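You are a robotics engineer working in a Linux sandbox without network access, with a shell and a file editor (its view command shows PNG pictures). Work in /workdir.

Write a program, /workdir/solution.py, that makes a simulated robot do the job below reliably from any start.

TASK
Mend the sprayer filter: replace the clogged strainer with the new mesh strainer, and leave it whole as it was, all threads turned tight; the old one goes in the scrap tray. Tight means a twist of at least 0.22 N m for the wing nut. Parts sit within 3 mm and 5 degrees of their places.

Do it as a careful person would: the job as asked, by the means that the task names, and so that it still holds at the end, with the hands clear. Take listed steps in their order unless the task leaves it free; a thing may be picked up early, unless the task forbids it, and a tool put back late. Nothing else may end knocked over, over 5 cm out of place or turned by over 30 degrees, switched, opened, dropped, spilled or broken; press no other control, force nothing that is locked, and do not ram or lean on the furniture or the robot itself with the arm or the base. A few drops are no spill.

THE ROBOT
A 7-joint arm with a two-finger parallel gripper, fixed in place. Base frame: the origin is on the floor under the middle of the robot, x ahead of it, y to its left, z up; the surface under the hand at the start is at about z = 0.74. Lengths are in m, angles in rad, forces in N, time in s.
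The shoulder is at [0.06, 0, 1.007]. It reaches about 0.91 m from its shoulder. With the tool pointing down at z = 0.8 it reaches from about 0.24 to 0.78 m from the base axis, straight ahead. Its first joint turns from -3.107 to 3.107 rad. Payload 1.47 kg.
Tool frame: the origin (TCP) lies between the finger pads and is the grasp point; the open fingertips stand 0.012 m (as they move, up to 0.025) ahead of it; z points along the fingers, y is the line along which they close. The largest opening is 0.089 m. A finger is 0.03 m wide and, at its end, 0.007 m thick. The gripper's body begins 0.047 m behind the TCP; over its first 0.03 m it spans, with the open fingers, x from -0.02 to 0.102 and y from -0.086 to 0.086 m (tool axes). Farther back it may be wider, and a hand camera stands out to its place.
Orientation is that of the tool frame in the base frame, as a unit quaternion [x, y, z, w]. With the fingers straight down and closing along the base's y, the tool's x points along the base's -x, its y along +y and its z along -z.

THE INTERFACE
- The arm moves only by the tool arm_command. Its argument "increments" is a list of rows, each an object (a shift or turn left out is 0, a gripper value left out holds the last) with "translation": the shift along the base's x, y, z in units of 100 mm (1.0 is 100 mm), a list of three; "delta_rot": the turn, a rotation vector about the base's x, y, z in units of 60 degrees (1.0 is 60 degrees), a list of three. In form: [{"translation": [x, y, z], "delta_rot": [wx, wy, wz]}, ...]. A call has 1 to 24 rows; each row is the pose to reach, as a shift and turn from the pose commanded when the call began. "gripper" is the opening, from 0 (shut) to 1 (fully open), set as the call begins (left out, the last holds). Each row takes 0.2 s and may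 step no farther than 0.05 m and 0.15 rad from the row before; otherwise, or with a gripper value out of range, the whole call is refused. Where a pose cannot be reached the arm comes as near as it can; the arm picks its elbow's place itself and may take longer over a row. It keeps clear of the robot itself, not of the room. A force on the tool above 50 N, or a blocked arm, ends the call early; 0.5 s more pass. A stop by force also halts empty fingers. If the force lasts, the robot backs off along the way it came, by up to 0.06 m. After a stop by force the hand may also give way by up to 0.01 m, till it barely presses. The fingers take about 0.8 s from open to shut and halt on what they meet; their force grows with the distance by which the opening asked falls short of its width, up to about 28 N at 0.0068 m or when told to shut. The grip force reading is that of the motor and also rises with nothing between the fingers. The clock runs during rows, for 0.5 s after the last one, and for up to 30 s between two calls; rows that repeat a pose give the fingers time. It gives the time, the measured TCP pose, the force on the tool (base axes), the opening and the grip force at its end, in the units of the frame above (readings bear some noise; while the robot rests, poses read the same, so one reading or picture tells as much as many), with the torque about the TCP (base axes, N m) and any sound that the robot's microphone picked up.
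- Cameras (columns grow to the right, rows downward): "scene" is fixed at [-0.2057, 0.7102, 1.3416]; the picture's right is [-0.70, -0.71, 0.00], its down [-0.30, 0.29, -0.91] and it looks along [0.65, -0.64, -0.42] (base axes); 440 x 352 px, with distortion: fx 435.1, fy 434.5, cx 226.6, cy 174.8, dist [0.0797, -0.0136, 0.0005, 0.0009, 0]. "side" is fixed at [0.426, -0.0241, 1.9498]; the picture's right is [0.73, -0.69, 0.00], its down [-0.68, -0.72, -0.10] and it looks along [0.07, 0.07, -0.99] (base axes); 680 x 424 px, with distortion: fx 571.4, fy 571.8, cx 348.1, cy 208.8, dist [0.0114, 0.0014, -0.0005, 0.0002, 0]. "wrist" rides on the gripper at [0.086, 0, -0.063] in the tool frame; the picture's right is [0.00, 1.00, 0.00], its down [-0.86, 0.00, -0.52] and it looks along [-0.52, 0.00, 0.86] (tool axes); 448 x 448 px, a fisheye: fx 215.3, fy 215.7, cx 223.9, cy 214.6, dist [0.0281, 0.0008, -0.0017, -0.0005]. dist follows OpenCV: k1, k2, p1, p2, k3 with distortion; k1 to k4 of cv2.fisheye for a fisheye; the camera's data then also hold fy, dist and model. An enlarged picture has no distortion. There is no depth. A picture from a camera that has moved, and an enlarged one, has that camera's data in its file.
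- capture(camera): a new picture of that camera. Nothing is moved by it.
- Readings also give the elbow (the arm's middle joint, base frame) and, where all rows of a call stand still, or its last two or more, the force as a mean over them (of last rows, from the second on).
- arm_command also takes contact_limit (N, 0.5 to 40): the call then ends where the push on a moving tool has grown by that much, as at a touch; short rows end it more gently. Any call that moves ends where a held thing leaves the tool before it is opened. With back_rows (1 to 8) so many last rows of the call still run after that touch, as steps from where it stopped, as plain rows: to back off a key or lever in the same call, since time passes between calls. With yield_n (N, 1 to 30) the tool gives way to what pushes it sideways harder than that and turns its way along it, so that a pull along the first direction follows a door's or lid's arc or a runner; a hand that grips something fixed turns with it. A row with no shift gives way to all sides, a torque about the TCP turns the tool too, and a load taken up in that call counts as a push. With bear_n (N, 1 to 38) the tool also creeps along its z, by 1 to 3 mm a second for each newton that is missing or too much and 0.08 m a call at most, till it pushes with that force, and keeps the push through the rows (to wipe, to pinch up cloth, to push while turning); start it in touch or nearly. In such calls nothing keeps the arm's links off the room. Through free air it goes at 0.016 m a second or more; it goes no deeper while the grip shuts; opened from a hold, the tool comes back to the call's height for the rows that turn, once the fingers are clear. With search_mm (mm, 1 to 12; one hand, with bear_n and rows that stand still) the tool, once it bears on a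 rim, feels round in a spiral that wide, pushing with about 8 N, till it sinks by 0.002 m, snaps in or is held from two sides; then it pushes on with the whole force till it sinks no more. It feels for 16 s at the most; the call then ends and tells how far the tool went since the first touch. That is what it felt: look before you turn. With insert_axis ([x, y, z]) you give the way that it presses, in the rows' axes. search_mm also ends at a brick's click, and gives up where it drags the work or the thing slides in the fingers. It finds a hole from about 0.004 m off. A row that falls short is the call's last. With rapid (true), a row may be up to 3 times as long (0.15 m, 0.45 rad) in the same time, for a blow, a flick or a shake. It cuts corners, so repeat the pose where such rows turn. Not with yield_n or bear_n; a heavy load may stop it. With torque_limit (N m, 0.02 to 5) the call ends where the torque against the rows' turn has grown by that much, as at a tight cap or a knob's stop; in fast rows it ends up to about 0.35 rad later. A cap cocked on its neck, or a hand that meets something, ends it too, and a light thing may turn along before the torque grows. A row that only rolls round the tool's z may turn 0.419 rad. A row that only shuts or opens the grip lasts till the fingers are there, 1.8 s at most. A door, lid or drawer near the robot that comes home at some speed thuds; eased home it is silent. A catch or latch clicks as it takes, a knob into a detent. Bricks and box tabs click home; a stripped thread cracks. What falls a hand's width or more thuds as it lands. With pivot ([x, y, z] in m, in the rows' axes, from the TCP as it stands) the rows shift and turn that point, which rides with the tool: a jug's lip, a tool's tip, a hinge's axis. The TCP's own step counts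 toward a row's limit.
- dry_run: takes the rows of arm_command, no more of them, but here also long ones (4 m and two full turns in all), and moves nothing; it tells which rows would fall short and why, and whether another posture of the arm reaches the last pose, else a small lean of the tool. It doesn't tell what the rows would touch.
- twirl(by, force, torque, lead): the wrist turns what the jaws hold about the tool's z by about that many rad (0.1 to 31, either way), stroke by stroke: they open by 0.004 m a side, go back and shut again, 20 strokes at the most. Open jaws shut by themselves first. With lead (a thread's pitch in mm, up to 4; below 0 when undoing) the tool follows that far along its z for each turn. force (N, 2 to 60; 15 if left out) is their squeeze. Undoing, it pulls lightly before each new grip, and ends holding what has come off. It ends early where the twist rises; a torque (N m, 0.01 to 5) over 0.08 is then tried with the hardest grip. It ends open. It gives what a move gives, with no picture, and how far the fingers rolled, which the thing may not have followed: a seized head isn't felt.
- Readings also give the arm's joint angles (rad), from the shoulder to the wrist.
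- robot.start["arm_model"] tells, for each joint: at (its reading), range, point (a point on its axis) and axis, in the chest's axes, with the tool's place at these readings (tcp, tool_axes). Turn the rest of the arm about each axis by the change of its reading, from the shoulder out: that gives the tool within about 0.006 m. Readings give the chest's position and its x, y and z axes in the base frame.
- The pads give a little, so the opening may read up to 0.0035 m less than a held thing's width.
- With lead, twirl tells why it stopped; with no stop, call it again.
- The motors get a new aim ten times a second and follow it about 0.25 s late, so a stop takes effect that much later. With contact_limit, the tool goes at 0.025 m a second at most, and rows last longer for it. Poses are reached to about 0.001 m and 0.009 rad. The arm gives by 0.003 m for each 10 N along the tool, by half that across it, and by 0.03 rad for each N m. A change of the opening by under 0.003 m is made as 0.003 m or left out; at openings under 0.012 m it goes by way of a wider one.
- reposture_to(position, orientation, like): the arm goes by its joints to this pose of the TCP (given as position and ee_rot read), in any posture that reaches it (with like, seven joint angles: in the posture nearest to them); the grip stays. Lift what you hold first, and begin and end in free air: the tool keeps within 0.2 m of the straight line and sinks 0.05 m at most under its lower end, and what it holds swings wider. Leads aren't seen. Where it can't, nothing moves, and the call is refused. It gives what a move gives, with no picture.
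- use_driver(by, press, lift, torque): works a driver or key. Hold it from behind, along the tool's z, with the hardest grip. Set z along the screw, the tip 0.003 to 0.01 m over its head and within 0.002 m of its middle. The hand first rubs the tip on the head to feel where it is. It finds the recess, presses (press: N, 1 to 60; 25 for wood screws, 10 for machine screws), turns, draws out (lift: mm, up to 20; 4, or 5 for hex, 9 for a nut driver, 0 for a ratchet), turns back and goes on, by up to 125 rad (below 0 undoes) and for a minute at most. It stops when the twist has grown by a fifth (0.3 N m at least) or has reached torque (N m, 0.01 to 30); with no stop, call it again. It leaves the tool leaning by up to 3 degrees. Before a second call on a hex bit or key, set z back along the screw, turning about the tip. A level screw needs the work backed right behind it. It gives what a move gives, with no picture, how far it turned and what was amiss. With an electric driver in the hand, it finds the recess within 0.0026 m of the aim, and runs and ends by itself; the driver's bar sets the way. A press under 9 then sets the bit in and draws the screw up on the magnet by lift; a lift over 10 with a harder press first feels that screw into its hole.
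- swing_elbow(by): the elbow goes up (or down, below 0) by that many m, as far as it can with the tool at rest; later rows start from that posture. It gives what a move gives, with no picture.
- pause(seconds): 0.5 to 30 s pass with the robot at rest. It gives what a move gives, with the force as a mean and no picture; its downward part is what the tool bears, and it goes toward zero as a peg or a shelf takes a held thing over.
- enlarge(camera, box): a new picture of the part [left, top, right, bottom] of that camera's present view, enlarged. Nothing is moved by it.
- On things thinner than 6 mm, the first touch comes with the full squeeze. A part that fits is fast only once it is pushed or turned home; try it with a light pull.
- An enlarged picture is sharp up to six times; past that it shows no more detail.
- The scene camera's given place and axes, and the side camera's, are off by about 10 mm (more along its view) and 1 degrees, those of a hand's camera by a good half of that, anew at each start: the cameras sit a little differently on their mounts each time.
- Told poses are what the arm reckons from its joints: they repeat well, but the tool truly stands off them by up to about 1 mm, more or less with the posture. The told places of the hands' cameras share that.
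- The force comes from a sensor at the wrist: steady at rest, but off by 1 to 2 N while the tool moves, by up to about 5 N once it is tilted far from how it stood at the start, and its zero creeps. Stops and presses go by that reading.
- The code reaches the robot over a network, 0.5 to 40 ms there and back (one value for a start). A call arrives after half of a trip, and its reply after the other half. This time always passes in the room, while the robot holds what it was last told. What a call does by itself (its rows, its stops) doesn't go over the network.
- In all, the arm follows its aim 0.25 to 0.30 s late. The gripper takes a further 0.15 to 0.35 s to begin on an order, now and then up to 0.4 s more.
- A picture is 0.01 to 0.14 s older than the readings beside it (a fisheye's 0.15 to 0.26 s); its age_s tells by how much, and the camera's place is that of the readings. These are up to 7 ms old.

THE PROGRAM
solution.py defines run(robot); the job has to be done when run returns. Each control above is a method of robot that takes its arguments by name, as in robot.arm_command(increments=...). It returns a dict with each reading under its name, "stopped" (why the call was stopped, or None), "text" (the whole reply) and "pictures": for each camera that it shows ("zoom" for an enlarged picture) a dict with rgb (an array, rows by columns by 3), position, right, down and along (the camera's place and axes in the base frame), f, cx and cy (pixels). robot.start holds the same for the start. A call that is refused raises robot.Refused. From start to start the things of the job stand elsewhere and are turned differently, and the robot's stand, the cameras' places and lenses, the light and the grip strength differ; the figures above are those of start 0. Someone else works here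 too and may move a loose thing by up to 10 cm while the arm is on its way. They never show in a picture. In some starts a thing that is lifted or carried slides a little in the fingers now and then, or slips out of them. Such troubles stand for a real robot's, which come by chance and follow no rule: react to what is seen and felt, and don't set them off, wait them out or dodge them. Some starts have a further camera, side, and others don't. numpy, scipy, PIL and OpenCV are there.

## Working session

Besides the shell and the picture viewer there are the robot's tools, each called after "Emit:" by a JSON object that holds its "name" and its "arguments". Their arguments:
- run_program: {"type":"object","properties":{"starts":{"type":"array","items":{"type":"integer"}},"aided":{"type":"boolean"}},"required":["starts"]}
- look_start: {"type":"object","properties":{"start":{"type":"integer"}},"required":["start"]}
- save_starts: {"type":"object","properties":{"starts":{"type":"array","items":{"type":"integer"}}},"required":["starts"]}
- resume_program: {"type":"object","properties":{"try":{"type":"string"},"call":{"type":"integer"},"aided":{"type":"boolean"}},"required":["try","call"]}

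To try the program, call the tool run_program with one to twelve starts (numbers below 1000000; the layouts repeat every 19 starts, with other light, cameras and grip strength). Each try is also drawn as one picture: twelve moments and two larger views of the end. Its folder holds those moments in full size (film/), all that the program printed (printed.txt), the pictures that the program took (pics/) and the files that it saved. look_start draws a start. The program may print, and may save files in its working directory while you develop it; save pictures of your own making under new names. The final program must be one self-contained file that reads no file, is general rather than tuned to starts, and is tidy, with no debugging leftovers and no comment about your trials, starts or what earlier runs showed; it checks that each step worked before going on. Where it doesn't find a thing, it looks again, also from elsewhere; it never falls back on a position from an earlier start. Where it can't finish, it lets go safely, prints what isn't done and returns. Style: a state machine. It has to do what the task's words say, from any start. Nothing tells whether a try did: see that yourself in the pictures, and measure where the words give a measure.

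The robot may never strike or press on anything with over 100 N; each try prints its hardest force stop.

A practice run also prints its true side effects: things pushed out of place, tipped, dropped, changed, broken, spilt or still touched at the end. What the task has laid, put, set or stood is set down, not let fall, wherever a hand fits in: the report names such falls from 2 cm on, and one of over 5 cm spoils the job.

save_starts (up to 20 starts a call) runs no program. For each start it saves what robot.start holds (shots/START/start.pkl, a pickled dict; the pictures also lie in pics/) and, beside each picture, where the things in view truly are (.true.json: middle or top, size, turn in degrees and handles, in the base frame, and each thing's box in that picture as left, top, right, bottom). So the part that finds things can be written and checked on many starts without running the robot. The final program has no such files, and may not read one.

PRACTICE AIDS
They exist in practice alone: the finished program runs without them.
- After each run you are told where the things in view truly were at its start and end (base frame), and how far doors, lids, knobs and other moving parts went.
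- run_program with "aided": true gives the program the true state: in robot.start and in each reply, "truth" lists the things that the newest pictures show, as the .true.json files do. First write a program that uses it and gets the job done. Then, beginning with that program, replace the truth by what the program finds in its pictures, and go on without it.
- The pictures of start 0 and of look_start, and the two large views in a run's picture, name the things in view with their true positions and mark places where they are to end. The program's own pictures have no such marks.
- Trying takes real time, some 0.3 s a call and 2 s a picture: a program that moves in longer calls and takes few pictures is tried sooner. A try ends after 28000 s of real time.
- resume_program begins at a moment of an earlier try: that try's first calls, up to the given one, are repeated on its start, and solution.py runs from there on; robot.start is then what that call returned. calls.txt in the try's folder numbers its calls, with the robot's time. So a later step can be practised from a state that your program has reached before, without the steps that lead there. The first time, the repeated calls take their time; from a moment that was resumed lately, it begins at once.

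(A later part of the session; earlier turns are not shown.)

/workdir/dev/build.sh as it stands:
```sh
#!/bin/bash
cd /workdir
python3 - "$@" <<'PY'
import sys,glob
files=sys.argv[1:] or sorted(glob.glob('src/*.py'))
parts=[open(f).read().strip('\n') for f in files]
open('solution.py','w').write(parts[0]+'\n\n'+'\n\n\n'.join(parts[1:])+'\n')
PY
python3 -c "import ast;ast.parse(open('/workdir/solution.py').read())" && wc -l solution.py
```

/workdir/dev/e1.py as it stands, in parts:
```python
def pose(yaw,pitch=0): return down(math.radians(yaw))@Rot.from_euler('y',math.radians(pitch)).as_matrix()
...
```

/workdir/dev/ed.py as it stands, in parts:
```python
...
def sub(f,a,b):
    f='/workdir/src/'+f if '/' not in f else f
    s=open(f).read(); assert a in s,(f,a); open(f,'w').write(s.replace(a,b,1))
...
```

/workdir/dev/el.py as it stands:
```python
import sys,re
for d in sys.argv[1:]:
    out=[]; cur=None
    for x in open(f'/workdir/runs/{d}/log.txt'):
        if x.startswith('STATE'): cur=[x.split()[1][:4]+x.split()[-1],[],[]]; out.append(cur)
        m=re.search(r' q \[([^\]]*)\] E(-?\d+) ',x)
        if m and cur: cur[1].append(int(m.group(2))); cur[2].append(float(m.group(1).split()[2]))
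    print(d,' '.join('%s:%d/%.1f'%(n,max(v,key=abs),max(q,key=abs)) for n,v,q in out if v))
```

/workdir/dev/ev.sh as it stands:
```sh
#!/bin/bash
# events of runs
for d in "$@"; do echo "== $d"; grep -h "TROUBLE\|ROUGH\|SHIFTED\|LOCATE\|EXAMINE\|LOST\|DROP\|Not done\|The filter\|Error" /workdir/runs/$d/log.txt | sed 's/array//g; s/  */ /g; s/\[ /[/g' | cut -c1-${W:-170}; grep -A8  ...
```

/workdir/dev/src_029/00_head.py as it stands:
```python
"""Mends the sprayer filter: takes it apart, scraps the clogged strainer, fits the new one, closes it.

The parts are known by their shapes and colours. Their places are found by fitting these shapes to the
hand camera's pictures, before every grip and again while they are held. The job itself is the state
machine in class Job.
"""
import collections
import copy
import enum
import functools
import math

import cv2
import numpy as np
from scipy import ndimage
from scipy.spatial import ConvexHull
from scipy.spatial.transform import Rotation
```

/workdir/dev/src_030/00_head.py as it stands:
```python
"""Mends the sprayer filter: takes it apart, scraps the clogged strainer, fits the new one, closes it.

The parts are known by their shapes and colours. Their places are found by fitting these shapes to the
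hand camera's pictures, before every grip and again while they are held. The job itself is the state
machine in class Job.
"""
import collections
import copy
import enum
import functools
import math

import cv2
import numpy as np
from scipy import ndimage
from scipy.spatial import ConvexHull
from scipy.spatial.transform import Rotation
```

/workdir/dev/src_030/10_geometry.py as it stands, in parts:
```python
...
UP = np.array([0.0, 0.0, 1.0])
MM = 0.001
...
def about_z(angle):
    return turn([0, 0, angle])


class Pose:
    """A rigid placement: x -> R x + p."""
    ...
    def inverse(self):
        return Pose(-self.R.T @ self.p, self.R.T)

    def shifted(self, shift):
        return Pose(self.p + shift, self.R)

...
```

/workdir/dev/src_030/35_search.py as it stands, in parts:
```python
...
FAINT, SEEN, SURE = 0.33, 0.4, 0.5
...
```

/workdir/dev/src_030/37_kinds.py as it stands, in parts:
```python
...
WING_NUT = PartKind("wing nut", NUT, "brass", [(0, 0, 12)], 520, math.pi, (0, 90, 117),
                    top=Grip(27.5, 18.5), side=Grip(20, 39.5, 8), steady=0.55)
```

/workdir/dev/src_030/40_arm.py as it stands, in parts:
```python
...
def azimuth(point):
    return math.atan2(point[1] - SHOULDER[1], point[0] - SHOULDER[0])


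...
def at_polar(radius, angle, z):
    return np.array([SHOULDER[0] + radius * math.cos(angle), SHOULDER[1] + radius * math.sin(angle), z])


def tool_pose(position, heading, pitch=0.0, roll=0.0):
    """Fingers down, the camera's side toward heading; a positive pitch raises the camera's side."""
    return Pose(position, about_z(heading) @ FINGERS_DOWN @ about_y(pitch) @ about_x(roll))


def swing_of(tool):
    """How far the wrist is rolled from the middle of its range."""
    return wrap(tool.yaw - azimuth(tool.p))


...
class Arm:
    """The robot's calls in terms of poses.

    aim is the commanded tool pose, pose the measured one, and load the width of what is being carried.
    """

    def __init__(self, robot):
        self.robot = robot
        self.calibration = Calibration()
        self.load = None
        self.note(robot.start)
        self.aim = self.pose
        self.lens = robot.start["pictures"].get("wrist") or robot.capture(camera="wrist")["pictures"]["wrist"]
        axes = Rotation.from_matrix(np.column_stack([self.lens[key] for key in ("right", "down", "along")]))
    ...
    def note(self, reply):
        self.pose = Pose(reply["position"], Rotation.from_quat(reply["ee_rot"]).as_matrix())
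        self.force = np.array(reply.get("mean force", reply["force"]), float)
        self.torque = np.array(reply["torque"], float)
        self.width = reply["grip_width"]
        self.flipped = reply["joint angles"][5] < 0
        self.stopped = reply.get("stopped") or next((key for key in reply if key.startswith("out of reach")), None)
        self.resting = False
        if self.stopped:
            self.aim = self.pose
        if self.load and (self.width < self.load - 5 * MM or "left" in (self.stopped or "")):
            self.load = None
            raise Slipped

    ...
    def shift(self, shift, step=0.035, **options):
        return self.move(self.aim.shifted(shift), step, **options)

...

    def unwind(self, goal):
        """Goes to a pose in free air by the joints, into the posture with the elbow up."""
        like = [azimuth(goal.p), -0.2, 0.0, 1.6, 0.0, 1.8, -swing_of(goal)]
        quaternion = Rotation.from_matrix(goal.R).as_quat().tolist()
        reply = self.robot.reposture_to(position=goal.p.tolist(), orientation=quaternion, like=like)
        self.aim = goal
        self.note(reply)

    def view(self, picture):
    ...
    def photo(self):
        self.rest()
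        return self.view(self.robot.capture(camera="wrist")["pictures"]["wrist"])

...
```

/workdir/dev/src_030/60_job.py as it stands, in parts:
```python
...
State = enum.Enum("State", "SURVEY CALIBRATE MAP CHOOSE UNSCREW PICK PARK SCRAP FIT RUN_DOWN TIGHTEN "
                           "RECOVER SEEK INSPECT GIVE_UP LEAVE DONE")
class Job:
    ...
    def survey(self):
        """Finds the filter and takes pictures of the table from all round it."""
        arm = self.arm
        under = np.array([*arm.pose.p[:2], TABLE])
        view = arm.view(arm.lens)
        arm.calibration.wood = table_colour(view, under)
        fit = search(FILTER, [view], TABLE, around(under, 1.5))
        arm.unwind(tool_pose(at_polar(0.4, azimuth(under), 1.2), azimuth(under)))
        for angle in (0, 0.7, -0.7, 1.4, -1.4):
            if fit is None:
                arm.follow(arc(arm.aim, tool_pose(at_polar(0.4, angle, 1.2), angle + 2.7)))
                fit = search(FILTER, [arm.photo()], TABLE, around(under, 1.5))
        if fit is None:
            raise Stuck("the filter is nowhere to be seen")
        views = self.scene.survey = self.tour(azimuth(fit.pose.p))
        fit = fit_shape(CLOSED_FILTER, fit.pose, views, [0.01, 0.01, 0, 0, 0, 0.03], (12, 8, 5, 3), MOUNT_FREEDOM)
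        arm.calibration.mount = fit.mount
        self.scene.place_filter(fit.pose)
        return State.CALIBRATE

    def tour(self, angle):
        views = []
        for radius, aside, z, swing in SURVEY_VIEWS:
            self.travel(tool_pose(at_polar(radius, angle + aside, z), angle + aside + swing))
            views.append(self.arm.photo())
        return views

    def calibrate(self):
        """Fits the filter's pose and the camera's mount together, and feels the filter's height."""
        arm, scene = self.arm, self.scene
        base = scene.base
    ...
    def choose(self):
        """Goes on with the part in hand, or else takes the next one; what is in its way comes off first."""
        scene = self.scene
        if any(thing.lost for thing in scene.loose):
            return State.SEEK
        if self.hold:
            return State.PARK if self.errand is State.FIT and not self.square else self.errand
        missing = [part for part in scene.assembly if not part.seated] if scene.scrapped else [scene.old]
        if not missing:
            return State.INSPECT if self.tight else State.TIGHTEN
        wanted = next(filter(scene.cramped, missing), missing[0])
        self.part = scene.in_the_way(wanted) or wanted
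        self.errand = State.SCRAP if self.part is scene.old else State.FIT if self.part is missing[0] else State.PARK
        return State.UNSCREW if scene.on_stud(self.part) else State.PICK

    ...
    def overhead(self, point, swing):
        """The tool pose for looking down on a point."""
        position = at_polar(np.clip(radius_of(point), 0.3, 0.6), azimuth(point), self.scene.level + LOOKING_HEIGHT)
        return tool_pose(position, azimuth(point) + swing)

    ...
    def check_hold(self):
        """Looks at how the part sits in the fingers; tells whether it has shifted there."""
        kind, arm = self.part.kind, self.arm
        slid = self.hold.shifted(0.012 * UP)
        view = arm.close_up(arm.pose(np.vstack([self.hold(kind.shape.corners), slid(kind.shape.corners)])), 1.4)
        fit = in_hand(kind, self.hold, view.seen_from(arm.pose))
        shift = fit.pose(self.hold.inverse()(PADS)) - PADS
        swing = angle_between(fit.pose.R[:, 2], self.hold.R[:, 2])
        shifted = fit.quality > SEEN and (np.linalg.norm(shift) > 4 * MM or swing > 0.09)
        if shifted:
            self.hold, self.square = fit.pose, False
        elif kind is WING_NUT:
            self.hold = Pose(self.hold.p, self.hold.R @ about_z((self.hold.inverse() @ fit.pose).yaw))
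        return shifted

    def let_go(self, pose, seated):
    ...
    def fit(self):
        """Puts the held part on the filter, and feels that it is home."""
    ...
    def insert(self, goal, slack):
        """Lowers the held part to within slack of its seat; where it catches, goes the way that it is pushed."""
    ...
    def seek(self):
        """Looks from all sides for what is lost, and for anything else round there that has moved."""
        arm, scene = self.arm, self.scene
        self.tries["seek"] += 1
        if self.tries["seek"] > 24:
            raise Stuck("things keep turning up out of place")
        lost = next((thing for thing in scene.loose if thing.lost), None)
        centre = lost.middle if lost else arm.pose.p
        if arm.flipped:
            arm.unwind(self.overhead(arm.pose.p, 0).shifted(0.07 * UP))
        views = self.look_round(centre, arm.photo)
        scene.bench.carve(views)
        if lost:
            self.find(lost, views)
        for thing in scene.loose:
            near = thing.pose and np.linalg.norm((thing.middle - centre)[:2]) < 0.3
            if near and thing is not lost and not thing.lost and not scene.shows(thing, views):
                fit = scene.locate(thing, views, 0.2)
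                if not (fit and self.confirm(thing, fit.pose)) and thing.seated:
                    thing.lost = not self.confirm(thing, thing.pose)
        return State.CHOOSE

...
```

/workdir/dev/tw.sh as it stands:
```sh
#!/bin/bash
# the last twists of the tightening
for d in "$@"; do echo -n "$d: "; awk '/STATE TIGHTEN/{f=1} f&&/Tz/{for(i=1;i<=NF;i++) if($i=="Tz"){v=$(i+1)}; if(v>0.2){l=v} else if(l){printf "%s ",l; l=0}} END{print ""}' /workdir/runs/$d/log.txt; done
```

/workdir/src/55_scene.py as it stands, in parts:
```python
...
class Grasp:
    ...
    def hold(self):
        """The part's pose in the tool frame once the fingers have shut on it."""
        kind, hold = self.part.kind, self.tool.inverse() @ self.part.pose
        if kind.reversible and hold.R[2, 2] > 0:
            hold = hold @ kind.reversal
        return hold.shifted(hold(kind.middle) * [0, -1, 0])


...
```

```bash
cd /workdir && cat dev/ed.py && python3 - <<'EOF'
import sys; sys.path.insert(0,'dev')
from ed import *
sub('src/60_job.py','''        shifted = fit.quality > SEEN and (np.linalg.norm(shift) > 4 * MM or swing > 0.09)
        if shifted:
            self.hold, self.square = fit.pose, False
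        elif kind is WING_NUT:
            self.hold = Pose(self.hold.p, self.hold.R @ about_z((self.hold.inverse() @ fit.pose).yaw))
        return shifted
''','''        if fit.quality > SEEN and (np.linalg.norm(shift) > 4 * MM or swing > 0.09):
            self.hold, self.square = fit.pose, False
            return True
        if kind is WING_NUT:
            self.hold = Pose(self.hold.p, self.hold.R @ about_z((self.hold.inverse() @ fit.pose).yaw))
        elif fit.quality > SEEN and shift[2] > 2 * MM:
            self.hold = self.hold.shifted(shift * UP)
            return True
        return False
''')
sub('src/40_arm.py','''        self.flipped = reply["joint angles"][5] < 0
''','''        self.contorted = abs(reply["joint angles"][2]) > 0.8 or reply["joint angles"][5] < 0
''')
sub('src/40_arm.py','''    def unwind(self, goal):
        """Goes to a pose in free air by the joints, into the posture with the elbow up."""
        like = [azimuth(goal.p), -0.2, 0.0, 1.6, 0.0, 1.8, -swing_of(goal)]
        quaternion = Rotation.from_matrix(goal.R).as_quat().tolist()
        reply = self.robot.reposture_to(position=goal.p.tolist(), orientation=quaternion, like=like)
        self.aim = goal
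        self.note(reply)
''','''    def unwind(self):
        """Lifts the hand high and, if the joints find a way, goes to the posture with the elbow up."""
        angle = azimuth(self.aim.p)
        goal = tool_pose(at_polar(0.45, angle, 1.2), angle)
        if self.aim.p[2] < 1.1:
            self.shift((1.12 - self.aim.p[2]) * UP, contact_limit=None)
        like = [angle, 0.0, 0.0, 1.4, 0.0, 1.8, 0.0]
        quaternion = Rotation.from_matrix(goal.R).as_quat().tolist()
        with contextlib.suppress(self.robot.Refused):
            reply = self.robot.reposture_to(position=goal.p.tolist(), orientation=quaternion, like=like)
            self.aim = goal
            self.note(reply)
'''.replace(", contact_limit=None",""))
sub('src/00_head.py','import collections\n','import collections\nimport contextlib\n')
sub('src/60_job.py','''        arm.unwind(tool_pose(at_polar(0.4, azimuth(under), 1.2), azimuth(under)))
''','''        arm.unwind()
''')
sub('src/60_job.py','''        if arm.flipped:
            arm.unwind(self.overhead(arm.pose.p, 0).shifted(0.07 * UP))
''','''        if arm.contorted:
            arm.unwind()
''')
sub('src/60_job.py','''            return State.PARK if self.errand is State.FIT and not self.square else self.errand
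''','''            return State.PARK if self.errand is State.FIT and not self.square else self.errand
        if self.arm.contorted:
            self.arm.unwind()
''')
sub('src/60_job.py','''            views.append(self.arm.photo())
        return views

    def calibrate''','''            views.append(self.arm.photo())
        if self.arm.contorted:
            self.arm.unwind()
        return views

    def calibrate''')
sub('src/40_arm.py','''    aim is the commanded tool pose, pose the measured one, and load the width of what is being carried.
''','''    aim is the commanded tool pose, pose the measured one, and load the width of what is being carried.
    contorted tells that the elbow has wandered aside or the wrist has flipped.
''')
EOF
grep -n "unwind\|flipped\|contorted" src/*.py
```

```text
import re
def sub(f,a,b):
    f='/workdir/src/'+f if '/' not in f else f
    s=open(f).read(); assert a in s,(f,a); open(f,'w').write(s.replace(a,b,1))
def method(f,name,text,indent='    '):
    """replace a whole def"""
    f='/workdir/src/'+f
    s=open(f).read()
    m=re.search(r'^%sdef %s\(.*\n(?:(?:%s    .*|)\n)*?(?=\n*(?:%s\S|\S|\Z))'%(indent,name,indent,indent),s,re.M); assert m,(f,name)
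    open(f,'w').write(s[:m.start()]+(text.strip('\n')+'\n' if text.strip() else '')+s[m.end():])
src/40_arm.py:37:    """Whether the arm gets to a tool pose with its elbow up, and its wrist neither flipped nor wound up."""
src/40_arm.py:92:    contorted tells that the elbow has wandered aside or the wrist has flipped.
src/40_arm.py:110:        self.contorted = abs(reply["joint angles"][2]) > 0.8 or reply["joint angles"][5] < 0
src/40_arm.py:162:    def unwind(self):
src/60_job.py:69:        arm.unwind()
src/60_job.py:87:        if self.arm.contorted:
src/60_job.py:88:            self.arm.unwind()
src/60_job.py:143:        if self.arm.contorted:
src/60_job.py:144:            self.arm.unwind()
src/60_job.py:523:        if arm.contorted:
src/60_job.py:524:            arm.unwind()
```

```bash
cd /workdir && dev/build.sh src/*.py dev/log.py
```

```text
2115 solution.py
```

Emit:
{"name": "run_program", "arguments": {"starts": [118,117,127,128,129,130,131,132,133,134,135,136]}}

```text
start 118: the program ran to its end; ended at 1062 s after 643 calls; force stops 0; side effects: none; picture: runs/035_start118/film.png
truly, at the start (base frame, m): mesh strainer middle [0.443, -0.03, 0.754], turned 2.0 degrees; filter housing middle [0.47, 0.12, 0.84], turned -90.0 degrees; clamp bar middle [0.47, 0.12, 0.9], turned -90.0 degrees; wing nut middle [0.47, 0.168, 0.919], turned -90.0 degrees; wing nut middle [0.47, 0.072, 0.919], turned -90.0 degrees; scrap tray top [0.508, 0.409, 0.744], turned -73.0 degrees
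truly, at the end (base frame, m): mesh strainer middle [0.47, 0.119, 0.832], turned 82.0 degrees; filter housing middle [0.47, 0.119, 0.84], turned -90.0 degrees; clamp bar middle [0.47, 0.12, 0.9], turned -90.0 degrees; wing nut middle [0.47, 0.168, 0.919], turned -91.0 degrees; wing nut middle [0.47, 0.072, 0.919], turned -96.0 degrees; clogged strainer middle [0.509, 0.408, 0.782], turned -156.0 degrees; scrap tray top [0.508, 0.409, 0.744], turned -73.0 degrees; scrap tray middle [0.508, 0.409, 0.76], turned -73.0 degrees
The filter is mended.

start 117: the program ran to its end; ended at 934 s after 590 calls; force stops 0; side effects: none; picture: runs/035_start117/film.png
truly, at the start (base frame, m): mesh strainer middle [0.531, -0.033, 0.778], turned 118.0 degrees; filter housing middle [0.52, 0.12, 0.84], turned -90.0 degrees; clamp bar middle [0.52, 0.12, 0.9], turned -90.0 degrees; wing nut middle [0.52, 0.168, 0.919], turned -90.0 degrees; wing nut middle [0.52, 0.072, 0.919], turned -90.0 degrees; scrap tray top [0.554, 0.404, 0.744], turned -50.0 degrees; scrap tray middle [0.554, 0.404, 0.76], turned -50.0 degrees
truly, at the end (base frame, m): mesh strainer middle [0.52, 0.12, 0.832], turned -16.0 degrees; filter housing middle [0.519, 0.12, 0.84], turned -90.0 degrees; clamp bar middle [0.52, 0.12, 0.9], turned -90.0 degrees; wing nut middle [0.52, 0.168, 0.919], turned -93.0 degrees; wing nut middle [0.52, 0.072, 0.919], turned 86.0 degrees; clogged strainer middle [0.554, 0.404, 0.782], turned -150.0 degrees; scrap tray top [0.554, 0.404, 0.744], turned -50.0 degrees; scrap tray middle [0.554, 0.404, 0.76], turned -50.0 degrees
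The filter is mended.

start 127: the program ran to its end; ended at 939 s after 586 calls; force stops 0; side effects: none; picture: runs/035_start127/film.png
truly, at the start (base frame, m): mesh strainer middle [0.367, 0.39, 0.778], turned 10.0 degrees; filter housing middle [0.353, 0.523, 0.84], turned -45.0 degrees; clamp bar middle [0.353, 0.523, 0.9], turned -45.0 degrees; wing nut middle [0.32, 0.557, 0.919], turned -45.0 degrees; wing nut middle [0.387, 0.489, 0.919], turned -45.0 degrees; scrap tray top [0.121, 0.612, 0.744], turned -18.0 degrees
truly, at the end (base frame, m): mesh strainer middle [0.353, 0.523, 0.832], turned -34.0 degrees; filter housing middle [0.353, 0.523, 0.84], turned -35.0 degrees; clamp bar middle [0.353, 0.523, 0.9], turned -45.0 degrees; wing nut middle [0.32, 0.557, 0.919], turned -46.0 degrees; wing nut middle [0.387, 0.489, 0.919], turned -51.0 degrees; clogged strainer middle [0.121, 0.611, 0.782], turned -95.0 degrees; scrap tray top [0.121, 0.612, 0.744], turned -18.0 degrees; scrap tray middle [0.121, 0.612, 0.76], turned -18.0 degrees
The filter is mended.

start 128: the program ran to its end; ended at 917 s after 567 calls; force stops 0; side effects: none; picture: runs/035_start128/film.png
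truly, at the start (base frame, m): mesh strainer middle [0.439, -0.17, 0.778], turned -153.0 degrees; filter housing middle [0.52, 0.07, 0.84], turned -90.0 degrees; clamp bar middle [0.52, 0.07, 0.9], turned -90.0 degrees; wing nut middle [0.52, 0.118, 0.919], turned -90.0 degrees; wing nut middle [0.52, 0.022, 0.919], turned -90.0 degrees; scrap tray top [0.612, 0.338, 0.744], turned -68.0 degrees; scrap tray middle [0.612, 0.338, 0.76], turned -68.0 degrees
truly, at the end (base frame, m): mesh strainer middle [0.52, 0.07, 0.832], turned 117.0 degrees; filter housing middle [0.52, 0.07, 0.84], turned -90.0 degrees; clamp bar middle [0.52, 0.069, 0.9], turned -90.0 degrees; wing nut middle [0.52, 0.118, 0.919], turned -90.0 degrees; wing nut middle [0.52, 0.022, 0.919], turned -95.0 degrees; clogged strainer middle [0.612, 0.337, 0.782], turned -150.0 degrees; scrap tray top [0.612, 0.338, 0.744], turned -68.0 degrees; scrap tray middle [0.612, 0.338, 0.76], turned -68.0 degrees
The filter is mended.

start 129: the program ran to its end; ended at 988 s after 604 calls; force stops 0; side effects: none; picture: runs/035_start129/film.png
truly, at the start (base frame, m): mesh strainer middle [0.441, -0.128, 0.778], turned 132.0 degrees; filter housing middle [0.52, 0.12, 0.84], turned -90.0 degrees; clamp bar middle [0.52, 0.12, 0.9], turned -90.0 degrees; wing nut middle [0.52, 0.168, 0.919], turned -90.0 degrees; wing nut middle [0.52, 0.072, 0.919], turned -90.0 degrees; scrap tray top [0.521, 0.44, 0.744], turned -91.0 degrees
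truly, at the end (base frame, m): mesh strainer middle [0.52, 0.12, 0.832], turned 42.0 degrees; filter housing middle [0.52, 0.12, 0.84], turned -90.0 degrees; clamp bar middle [0.521, 0.119, 0.9], turned -90.0 degrees; wing nut middle [0.52, 0.168, 0.919], turned -90.0 degrees; wing nut middle [0.52, 0.072, 0.919], turned -97.0 degrees; clogged strainer middle [0.521, 0.439, 0.782], turned -149.0 degrees; scrap tray top [0.521, 0.44, 0.744], turned -91.0 degrees; scrap tray middle [0.521, 0.44, 0.76], turned -91.0 degrees
The filter is mended.

start 130: the program ran to its end; ended at 1293 s after 817 calls; force stops 0; side effects: none; picture: runs/035_start130/film.png
truly, at the start (base frame, m): mesh strainer middle [0.573, 0.311, 0.778], turned 68.0 degrees; filter housing middle [0.318, 0.559, 0.84], turned -45.0 degrees; clamp bar middle [0.318, 0.559, 0.9], turned -45.0 degrees; wing nut middle [0.284, 0.593, 0.919], turned -45.0 degrees; wing nut middle [0.352, 0.525, 0.919], turned -45.0 degrees; scrap tray top [0.092, 0.766, 0.744], turned -56.0 degrees
truly, at the end (base frame, m): mesh strainer middle [0.318, 0.559, 0.832], turned 24.0 degrees; filter housing middle [0.318, 0.559, 0.84], turned -43.0 degrees; clamp bar middle [0.318, 0.558, 0.9], turned -45.0 degrees; wing nut middle [0.284, 0.593, 0.919], turned -73.0 degrees; wing nut middle [0.352, 0.525, 0.919], turned -58.0 degrees; clogged strainer middle [0.103, 0.706, 0.782], turned -90.0 degrees; scrap tray top [0.092, 0.766, 0.744], turned -56.0 degrees; scrap tray middle [0.092, 0.766, 0.76], turned -56.0 degrees
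The filter is mended.

start 131: the program ran to its end; ended at 1232 s after 738 calls; force stops 0; side effects: none; picture: runs/035_start131/film.png
truly, at the start (base frame, m): mesh strainer middle [0.55, -0.117, 0.778], turned -140.0 degrees; filter housing middle [0.47, 0.02, 0.84], turned -90.0 degrees; clamp bar middle [0.47, 0.02, 0.9], turned -90.0 degrees; wing nut middle [0.47, 0.068, 0.919], turned -90.0 degrees; wing nut middle [0.47, -0.028, 0.919], turned -90.0 degrees; scrap tray top [0.565, 0.264, 0.744], turned -74.0 degrees
truly, at the end (base frame, m): mesh strainer middle [0.47, 0.019, 0.832], turned -163.0 degrees; filter housing middle [0.47, 0.019, 0.84], turned -90.0 degrees; clamp bar middle [0.47, 0.019, 0.9], turned -90.0 degrees; wing nut middle [0.47, 0.068, 0.919], turned -118.0 degrees; wing nut middle [0.47, -0.028, 0.919], turned 80.0 degrees; clogged strainer middle [0.565, 0.263, 0.782], turned -150.0 degrees; scrap tray top [0.565, 0.264, 0.744], turned -74.0 degrees; scrap tray middle [0.565, 0.264, 0.76], turned -74.0 degrees
The filter is mended.

start 132: the program ran to its end; ended at 1093 s after 658 calls; force stops 0; side effects: none; picture: runs/035_start132/film.png
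truly, at the start (base frame, m): mesh strainer middle [0.562, -0.143, 0.778], turned 8.0 degrees; filter housing middle [0.52, 0.02, 0.84], turned -90.0 degrees; clamp bar middle [0.52, 0.02, 0.9], turned -90.0 degrees; wing nut middle [0.52, 0.068, 0.919], turned -90.0 degrees; wing nut middle [0.52, -0.028, 0.919], turned -90.0 degrees; scrap tray top [0.507, 0.348, 0.744], turned -105.0 degrees
truly, at the end (base frame, m): mesh strainer middle [0.519, 0.02, 0.832], turned -172.0 degrees; filter housing middle [0.52, 0.021, 0.84], turned -92.0 degrees; clamp bar middle [0.519, 0.02, 0.9], turned -91.0 degrees; wing nut middle [0.52, 0.068, 0.919], turned -102.0 degrees; wing nut middle [0.52, -0.028, 0.919], turned -68.0 degrees; clogged strainer middle [0.507, 0.348, 0.782], turned -148.0 degrees; scrap tray top [0.507, 0.348, 0.744], turned -105.0 degrees; scrap tray middle [0.507, 0.348, 0.76], turned -105.0 degrees
The filter is mended.

start 133: the program ran to its end; ended at 995 s after 602 calls; force stops 0; side effects: none; picture: runs/035_start133/film.png
truly, at the start (base frame, m): mesh strainer middle [0.397, -0.067, 0.778], turned -146.0 degrees; filter housing middle [0.52, 0.07, 0.84], turned -90.0 degrees; clamp bar middle [0.52, 0.07, 0.9], turned -90.0 degrees; wing nut middle [0.52, 0.118, 0.919], turned -90.0 degrees; wing nut middle [0.52, 0.022, 0.919], turned -90.0 degrees; scrap tray top [0.455, 0.378, 0.744], turned -85.0 degrees
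truly, at the end (base frame, m): mesh strainer middle [0.52, 0.07, 0.832], turned 124.0 degrees; filter housing middle [0.52, 0.071, 0.84], turned -90.0 degrees; clamp bar middle [0.52, 0.069, 0.9], turned -91.0 degrees; wing nut middle [0.52, 0.118, 0.919], turned -93.0 degrees; wing nut middle [0.52, 0.022, 0.919], turned -96.0 degrees; clogged strainer middle [0.456, 0.378, 0.782], turned -152.0 degrees; scrap tray top [0.455, 0.378, 0.744], turned -85.0 degrees; scrap tray middle [0.455, 0.378, 0.76], turned -85.0 degrees
The filter is mended.

start 134: the program ran to its end; ended at 977 s after 625 calls; force stops 0; side effects: none; picture: runs/035_start134/film.png
truly, at the start (base frame, m): mesh strainer middle [0.547, 0.327, 0.778], turned 123.0 degrees; filter housing middle [0.46, 0.488, 0.84], turned -45.0 degrees; clamp bar middle [0.46, 0.488, 0.9], turned -45.0 degrees; wing nut middle [0.426, 0.522, 0.919], turned -45.0 degrees; wing nut middle [0.494, 0.454, 0.919], turned -45.0 degrees; scrap tray top [0.208, 0.623, 0.744], turned -80.0 degrees
truly, at the end (base frame, m): mesh strainer middle [0.46, 0.487, 0.832], turned 83.0 degrees; filter housing middle [0.46, 0.488, 0.84], turned -41.0 degrees; clamp bar middle [0.46, 0.488, 0.9], turned -45.0 degrees; wing nut middle [0.426, 0.522, 0.919], turned -67.0 degrees; wing nut middle [0.494, 0.454, 0.919], turned -59.0 degrees; clogged strainer middle [0.208, 0.621, 0.782], turned -97.0 degrees; scrap tray top [0.208, 0.623, 0.744], turned -80.0 degrees; scrap tray middle [0.208, 0.623, 0.76], turned -80.0 degrees
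The filter is mended.

start 135: the program ran to its end; ended at 918 s after 579 calls; force stops 0; side effects: none; picture: runs/035_start135/film.png
truly, at the start (base frame, m): mesh strainer middle [0.458, -0.134, 0.778], turned 65.0 degrees; filter housing middle [0.52, 0.02, 0.84], turned -90.0 degrees; clamp bar middle [0.52, 0.02, 0.9], turned -90.0 degrees; wing nut middle [0.52, 0.068, 0.919], turned -90.0 degrees; wing nut middle [0.52, -0.028, 0.919], turned -90.0 degrees; scrap tray top [0.465, 0.253, 0.744], turned -56.0 degrees
truly, at the end (base frame, m): mesh strainer middle [0.52, 0.02, 0.832], turned -24.0 degrees; filter housing middle [0.52, 0.02, 0.84], turned -90.0 degrees; clamp bar middle [0.521, 0.02, 0.9], turned -90.0 degrees; wing nut middle [0.52, 0.068, 0.919], turned -44.0 degrees; wing nut middle [0.52, -0.028, 0.919], turned 73.0 degrees; clogged strainer middle [0.465, 0.253, 0.782], turned -152.0 degrees; scrap tray top [0.465, 0.253, 0.744], turned -56.0 degrees; scrap tray middle [0.465, 0.253, 0.76], turned -56.0 degrees
The filter is mended.

start 136: the program ran to its end; ended at 1264 s after 758 calls; force stops 0; side effects: none; picture: runs/035_start136/film.png
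truly, at the start (base frame, m): mesh strainer middle [0.531, -0.033, 0.778], turned 118.0 degrees; filter housing middle [0.52, 0.12, 0.84], turned -90.0 degrees; clamp bar middle [0.52, 0.12, 0.9], turned -90.0 degrees; wing nut middle [0.52, 0.168, 0.919], turned -90.0 degrees; wing nut middle [0.52, 0.072, 0.919], turned -90.0 degrees; scrap tray top [0.554, 0.404, 0.744], turned -50.0 degrees
truly, at the end (base frame, m): mesh strainer middle [0.52, 0.119, 0.832], turned -16.0 degrees; filter housing middle [0.52, 0.12, 0.84], turned -89.0 degrees; clamp bar middle [0.52, 0.12, 0.9], turned -90.0 degrees; wing nut middle [0.52, 0.168, 0.919], turned -86.0 degrees; wing nut middle [0.52, 0.072, 0.919], turned -102.0 degrees; clogged strainer middle [0.553, 0.404, 0.782], turned -136.0 degrees; scrap tray top [0.554, 0.404, 0.744], turned -50.0 degrees; scrap tray middle [0.554, 0.404, 0.76], turned -50.0 degrees
The filter is mended.
```

```bash
cd /workdir && rm -rf dev/src_035 && cp -r src dev/src_035 && R=$(ls runs | grep ^035_); W=130 dev/ev.sh $R | grep -v "^The filter"; dev/tw.sh $R; for r in $R; do echo -n "$r repos: "; grep -c " repos " runs/$r/log.txt; done; python3 dev/el.py 035_start118 035_start117; grep -c "out of reach" runs/035_*/log.txt
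```

```text
== 035_start117
== 035_start118
 SIGHT mesh strainer loose (280.5 432.9 753.9 y60.0 t90.0) d(tool) [-0.6 -0.5 -0.5] q 0.04 0.04 LOST
 TROUBLE PICK Surprise mesh strainer #293
 LOCATE mesh strainer lost (401.6 390.1 753.3 y-103.8 t90.0) mid [364.7 399.1 753.3] q 0.78 sup 0.78 TRUE [] 1s
 EXAMINE mesh strainer (400.8 389.7 753.3 y-104.2 t89.0) mid [364. 399.1 754. ] q 0.75 sup 0.75 TRUE [] 1s
 LOCATE clogged strainer None TRUE [] 7s
== 035_start127
 SHIFTED housing #230
 SHIFTED clamp bar #369
== 035_start128
== 035_start129
 SIGHT stopper loose (381.4 125.9 740.2 y-120.1 t0.0) d(tool) [-0.5 0.8 0. ] q 0.00 0.00 LOST
 TROUBLE PICK Surprise stopper #300
 LOCATE stopper lost (326.5 75.0 740.0 y0.0 t0.0) mid [326.5 75. 752.5] q 0.84 sup 0.84 TRUE [] 1s
 EXAMINE stopper (326.7 75.6 740.2 y0.0 t0.2) mid [326.8 75.6 752.7] q 0.80 sup 0.80 TRUE [] 1s
== 035_start130
 TROUBLE PARK Slipped wing nut #188
 LOCATE wing nut lost (380.6 386.0 739.7 y168.8 t0.0) mid [380.6 386. 752.4] q 0.84 sup 0.84 TRUE [] 2s
 EXAMINE wing nut (380.6 385.8 739.2 y168.8 t1.0) mid [380.4 386. 751.9] q 0.69 sup 0.69 TRUE [] 1s
 SHIFTED housing #235
 SIGHT housing loose (449.7 456.1 739.9 y-0.0 t0.0) d(tool) [-0.7 -0.2 0.7] q 0.39 0.46 LOST
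 TROUBLE PICK Surprise housing #343
 LOCATE housing lost (450.0 456.1 739.0 y0.0 t0.0) mid [450. 456.1 793. ] q 0.69 sup 0.69 TRUE [] 1s
 EXAMINE housing (449.0 455.1 736.2 y-0.0 t1.1) mid [449.6 455.9 790.2] q 0.51 sup 0.51 TRUE [] 1s
 SHIFTED housing #370
 SHIFTED wing nut #436
 TROUBLE PARK Slipped wing nut #538
 LOCATE wing nut lost (257.3 423.3 753.6 y57.2 t117.0) mid [266.8 417.2 747.8] q 0.88 sup 0.88 TRUE [] 1s
 EXAMINE wing nut (258.1 422.7 755.0 y57.5 t119.3) mid [267.4 416.8 748.7] q 0.75 sup 0.75 TRUE [] 1s
 TROUBLE PICK Slipped wing nut #566
 LOCATE wing nut lost (255.1 427.6 749.0 y55.0 t90.0) mid [265.5 420.3 749. ] q 0.83 sup 0.83 TRUE [] 2s
 EXAMINE wing nut (255.5 428.0 749.8 y53.1 t90.2) mid [265.6 420.3 749.7] q 0.73 sup 0.73 TRUE [] 1s
== 035_start131
 SHIFTED clamp bar #218
 TROUBLE FIT Slipped stopper #313
 LOCATE stopper lost (407.3 -18.8 758.0 y-95.9 t116.0) mid [396.1 -17.7 752.5] q 0.79 sup 0.79 TRUE [] 1s
 EXAMINE stopper (388.3 -25.2 759.1 y135.3 t115.1) mid [396.4 -17.3 753.8] q 0.67 sup 0.67 TRUE [] 1s
 LOCATE clogged strainer None TRUE [] 3s
 GRASP stopper ROUGH (396.3 -17.4 766.4 y-15.9 t0.0) span 31 off 0 room -2
 GRASP stopper ROUGH (396.3 -17.4 766.4 y-15.9 t0.0) span 31 off 0 room -2
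 TROUBLE PICK Surprise stopper #338
 GRASP stopper ROUGH (396.3 -17.4 766.4 y29.1 t0.0) span 31 off 0 room -2
 GRASP stopper ROUGH (396.3 -17.4 766.4 y29.1 t0.0) span 31 off 0 room -2
 GRASP stopper ROUGH (396.3 -17.4 766.4 y29.1 t0.0) span 31 off 0 room -2
 LOCATE stopper lost (389.0 -24.9 757.9 y136.5 t116.0) mid [396.7 -16.7 752.4] q 0.80 sup 0.80 TRUE [] 1s
 EXAMINE stopper (388.3 -25.1 758.0 y133.1 t115.1) mid [396.4 -17.1 752.7] q 0.71 sup 0.71 TRUE [] 1s
 GRASP stopper ROUGH (396.4 -17.2 766.4 y-150.6 t0.0) span 31 off 0 room -2
 GRASP stopper ROUGH (396.4 -17.2 766.4 y-150.6 t0.0) span 31 off 0 room -2
 GRASP stopper ROUGH (396.1 -16.6 766.4 y-150.4 t0.0) span 31 off 0 room -2
 SHIFTED stopper #385
 SIGHT stopper loose (318.7 160.0 746.7 y-148.1 t51.0) d(tool) [-0.4 -0.3 -0.5] q 0.05 0.06 LOST
 TROUBLE PICK Surprise stopper #413
 LOCATE stopper lost (322.7 153.0 739.6 y0.0 t0.0) mid [322.7 153. 752.1] q 0.84 sup 0.84 TRUE [] 1s
 EXAMINE stopper (322.8 153.2 739.2 y0.0 t1.3) mid [322.5 153.2 751.7] q 0.72 sup 0.72 TRUE [] 1s
 LOCATE clogged strainer None TRUE [] 2s
== 035_start132
 TROUBLE PARK Slipped wing nut #206
 LOCATE wing nut lost (515.4 -111.0 754.2 y-88.8 t117.0) mid [504.1 -111.2 748.4] q 0.85 sup 0.85 TRUE [] 2s
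 EXAMINE wing nut (515.1 -111.2 756.0 y-88.0 t119.8) mid [504.1 -111.6 749.7] q 0.77 sup 0.77 TRUE [] 1s
 GRASP wing nut ROUGH (504.2 -121.8 766.8 y-87.9 t0.0) span 31 off 10 room 7
 GRASP wing nut ROUGH (504.8 -121.7 766.8 y-85.7 t0.0) span 31 off 10 room 7
 SHIFTED wing nut #405
 SHIFTED wing nut #410
 SHIFTED wing nut #413
 SIGHT wing nut loose (397.0 139.4 740.7 y-152.5 t0.0) d(tool) [-1.5 -2.3 -0. ] q 0.19 0.21 LOST
 TROUBLE PICK Surprise wing nut #443
 LOCATE wing nut lost (395.5 144.9 740.7 y28.3 t0.0) mid [395.5 144.9 753.4] q 0.86 sup 0.86 TRUE [] 2s
 EXAMINE wing nut (395.7 145.3 741.5 y27.3 t0.4) mid [395.8 145.3 754.2] q 0.83 sup 0.83 TRUE [] 1s
 LOCATE clogged strainer None TRUE [] 5s
== 035_start133
 SIGHT wing nut loose (652.1 148.8 740.3 y34.6 t0.0) d(tool) [0.1 -1. 0. ] q 0.00 0.00 LOST
 TROUBLE PICK Surprise wing nut #376
 LOCATE wing nut lost (698.8 175.8 740.5 y38.9 t0.0) mid [698.8 175.8 753.2] q 0.81 sup 0.81 TRUE [] 1s
 EXAMINE wing nut (698.8 176.1 739.8 y40.1 t1.3) mid [699.1 176. 752.5] q 0.71 sup 0.71 TRUE [] 1s
== 035_start134
 SHIFTED housing #237
== 035_start135
== 035_start136
 SHIFTED housing #227
 TROUBLE PICK Slipped clogged strainer #257
 LOCATE clogged strainer lost (520.2 120.8 793.3 y-90.1 t0.5) mid [520. 120.5 831.3] q 0.79 sup 0.79 TRUE [] 10s
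 EXAMINE clogged strainer (520.2 120.4 793.7 y-0.0 t0.1) mid [520.1 120.4 831.7] q 0.86 sup 0.86 TRUE [] 1s
 LOCATE clogged strainer lost (520.1 120.4 794.3 y-90.1 t0.4) mid [520. 120.2 832.3] q 0.81 sup 0.81 TRUE [] 11s
 EXAMINE clogged strainer (520.2 120.2 794.4 y-0.0 t0.1) mid [520.2 120.2 832.4] q 0.86 sup 0.86 TRUE [] 1s
 SIGHT stopper loose (633.9 270.2 740.7 y-59.9 t0.0) d(tool) [1.4 0.4 -0. ] q 0.00 0.00 LOST
 TROUBLE PICK Surprise stopper #352
 LOCATE stopper lost (690.5 228.3 740.7 y0.0 t0.0) mid [690.5 228.3 753.2] q 0.86 sup 0.86 TRUE [] 1s
 EXAMINE stopper (690.9 228.5 740.8 y-0.0 t0.6) mid [690.8 228.4 753.3] q 0.87 sup 0.87 TRUE [] 1s
 TROUBLE PICK Slipped clamp bar #435
 LOCATE clamp bar lost (404.6 268.5 740.6 y94.7 t0.0) mid [404.6 268.5 746.6] q 0.88 sup 0.88 TRUE [] 1s
 EXAMINE clamp bar (405.1 268.9 740.1 y94.8 t0.9) mid [405. 268.9 746.1] q 0.93 sup 0.93 TRUE [] 1s
 TROUBLE PICK Slipped wing nut #486
 SHIFTED wing nut #489
 SHIFTED wing nut #492
 TROUBLE PARK Surprise wing nut #498
 TROUBLE PARK Surprise wing nut #515
 LOCATE wing nut lost (400.4 -157.5 740.6 y89.1 t0.0) mid [400.4 -157.5 753.3] q 0.87 sup 0.87 TRUE [] 1s
 EXAMINE wing nut (400.4 -157.1 741.3 y89.8 t0.6) mid [400.3 -157. 754. ] q 0.82 sup 0.82 TRUE [] 1s
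035_start117: 0.45 0.49 0.49 
035_start118: 0.44 0.38 0.47 
035_start127: 0.38 0.37 0.5 
035_start128: 0.37 0.39 0.38 
035_start129: 0.24 0.48 0.4 0.24 0.48 
035_start130: 0.39 0.4 0.37 
035_start131: 0.23 0.4 0.4 0.44 
035_start132: 0.5 0.4 0.46 
035_start133: 0.39 0.41 0.42 
035_start134: 0.25 0.38 0.21 0.39 0.44 
035_start135: 0.21 0.4 0.49 0.44 
035_start136: 0.24 0.4 0.21 0.41 0.25 0.53 
035_start117 repos: 2
035_start118 repos: 2
035_start127 repos: 2
035_start128 repos: 1
035_start129 repos: 2
035_start130 repos: 2
035_start131 repos: 4
035_start132 repos: 2
035_start133 repos: 2
035_start134 repos: 1
035_start135 repos: 2
035_start136 repos: 2
035_start118 SURV#0:33/-1.7 CALI#20:3/0.2 UNSC#40:2/0.2 PARK#112:-3/0.1 UNSC#120:-3/-0.2 PARK#193:2/0.1 PICK#201:-1/-0.1 PARK#209:-3/0.2 PICK#217:-1/-0.1 PARK#225:3/-0.1 PICK#233:0/-0.0 PARK#241:-3/0.1 PICK#249:0/0.0 SCRA#257:-6/0.2 PICK#268:-3/-0.2 PARK#279:-8/0.4 PICK#288:-6/0.3 SEEK#293:0/0.1 PICK#312:-9/0.4 PARK#323:-17/0.6 PICK#331:-7/0.4 FIT#342:1/0.1 PICK#356:-4/0.2 FIT#367:1/0.1 PICK#391:-1/0.0 FIT#399:1/0.1 PICK#413:-6/0.4 FIT#423:1/0.1 PICK#436:7/0.3 FIT#445:0/-0.0 RUN_#452:2/0.2 PICK#499:-10/0.3 FIT#509:2/0.4 RUN_#519:2/0.4 TIGH#565:2/0.2 INSP#639:-7/0.2
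035_start117 SURV#0:21/-0.9 CALI#20:-2/-0.5 UNSC#40:2/-0.3 PARK#116:-2/0.1 UNSC#124:0/-0.2 PARK#199:-3/-0.2 PICK#207:0/0.0 PARK#215:-5/0.3 PICK#223:0/0.1 PARK#231:5/0.2 PICK#239:0/0.1 PARK#247:-8/0.2 PICK#255:-1/0.1 SCRA#263:-8/0.2 PICK#274:0/-0.0 FIT#285:-1/0.2 PICK#300:-9/0.2 FIT#310:-1/0.1 PICK#339:-1/-0.0 FIT#348:1/-0.1 PICK#362:-3/0.1 FIT#372:0/-0.1 PICK#385:1/-0.0 FIT#396:-1/-0.1 RUN_#404:0/-0.1 PICK#450:-8/0.2 FIT#460:-2/0.3 RUN_#467:-2/0.3 TIGH#513:-1/0.2 INSP#586:-6/0.2
runs/035_start117/log.txt:0
runs/035_start118/log.txt:0
runs/035_start127/log.txt:0
runs/035_start128/log.txt:0
runs/035_start129/log.txt:0
runs/035_start130/log.txt:0
runs/035_start131/log.txt:0
runs/035_start132/log.txt:0
runs/035_start133/log.txt:0
runs/035_start134/log.txt:0
runs/035_start135/log.txt:0
runs/035_start136/log.txt:0
```

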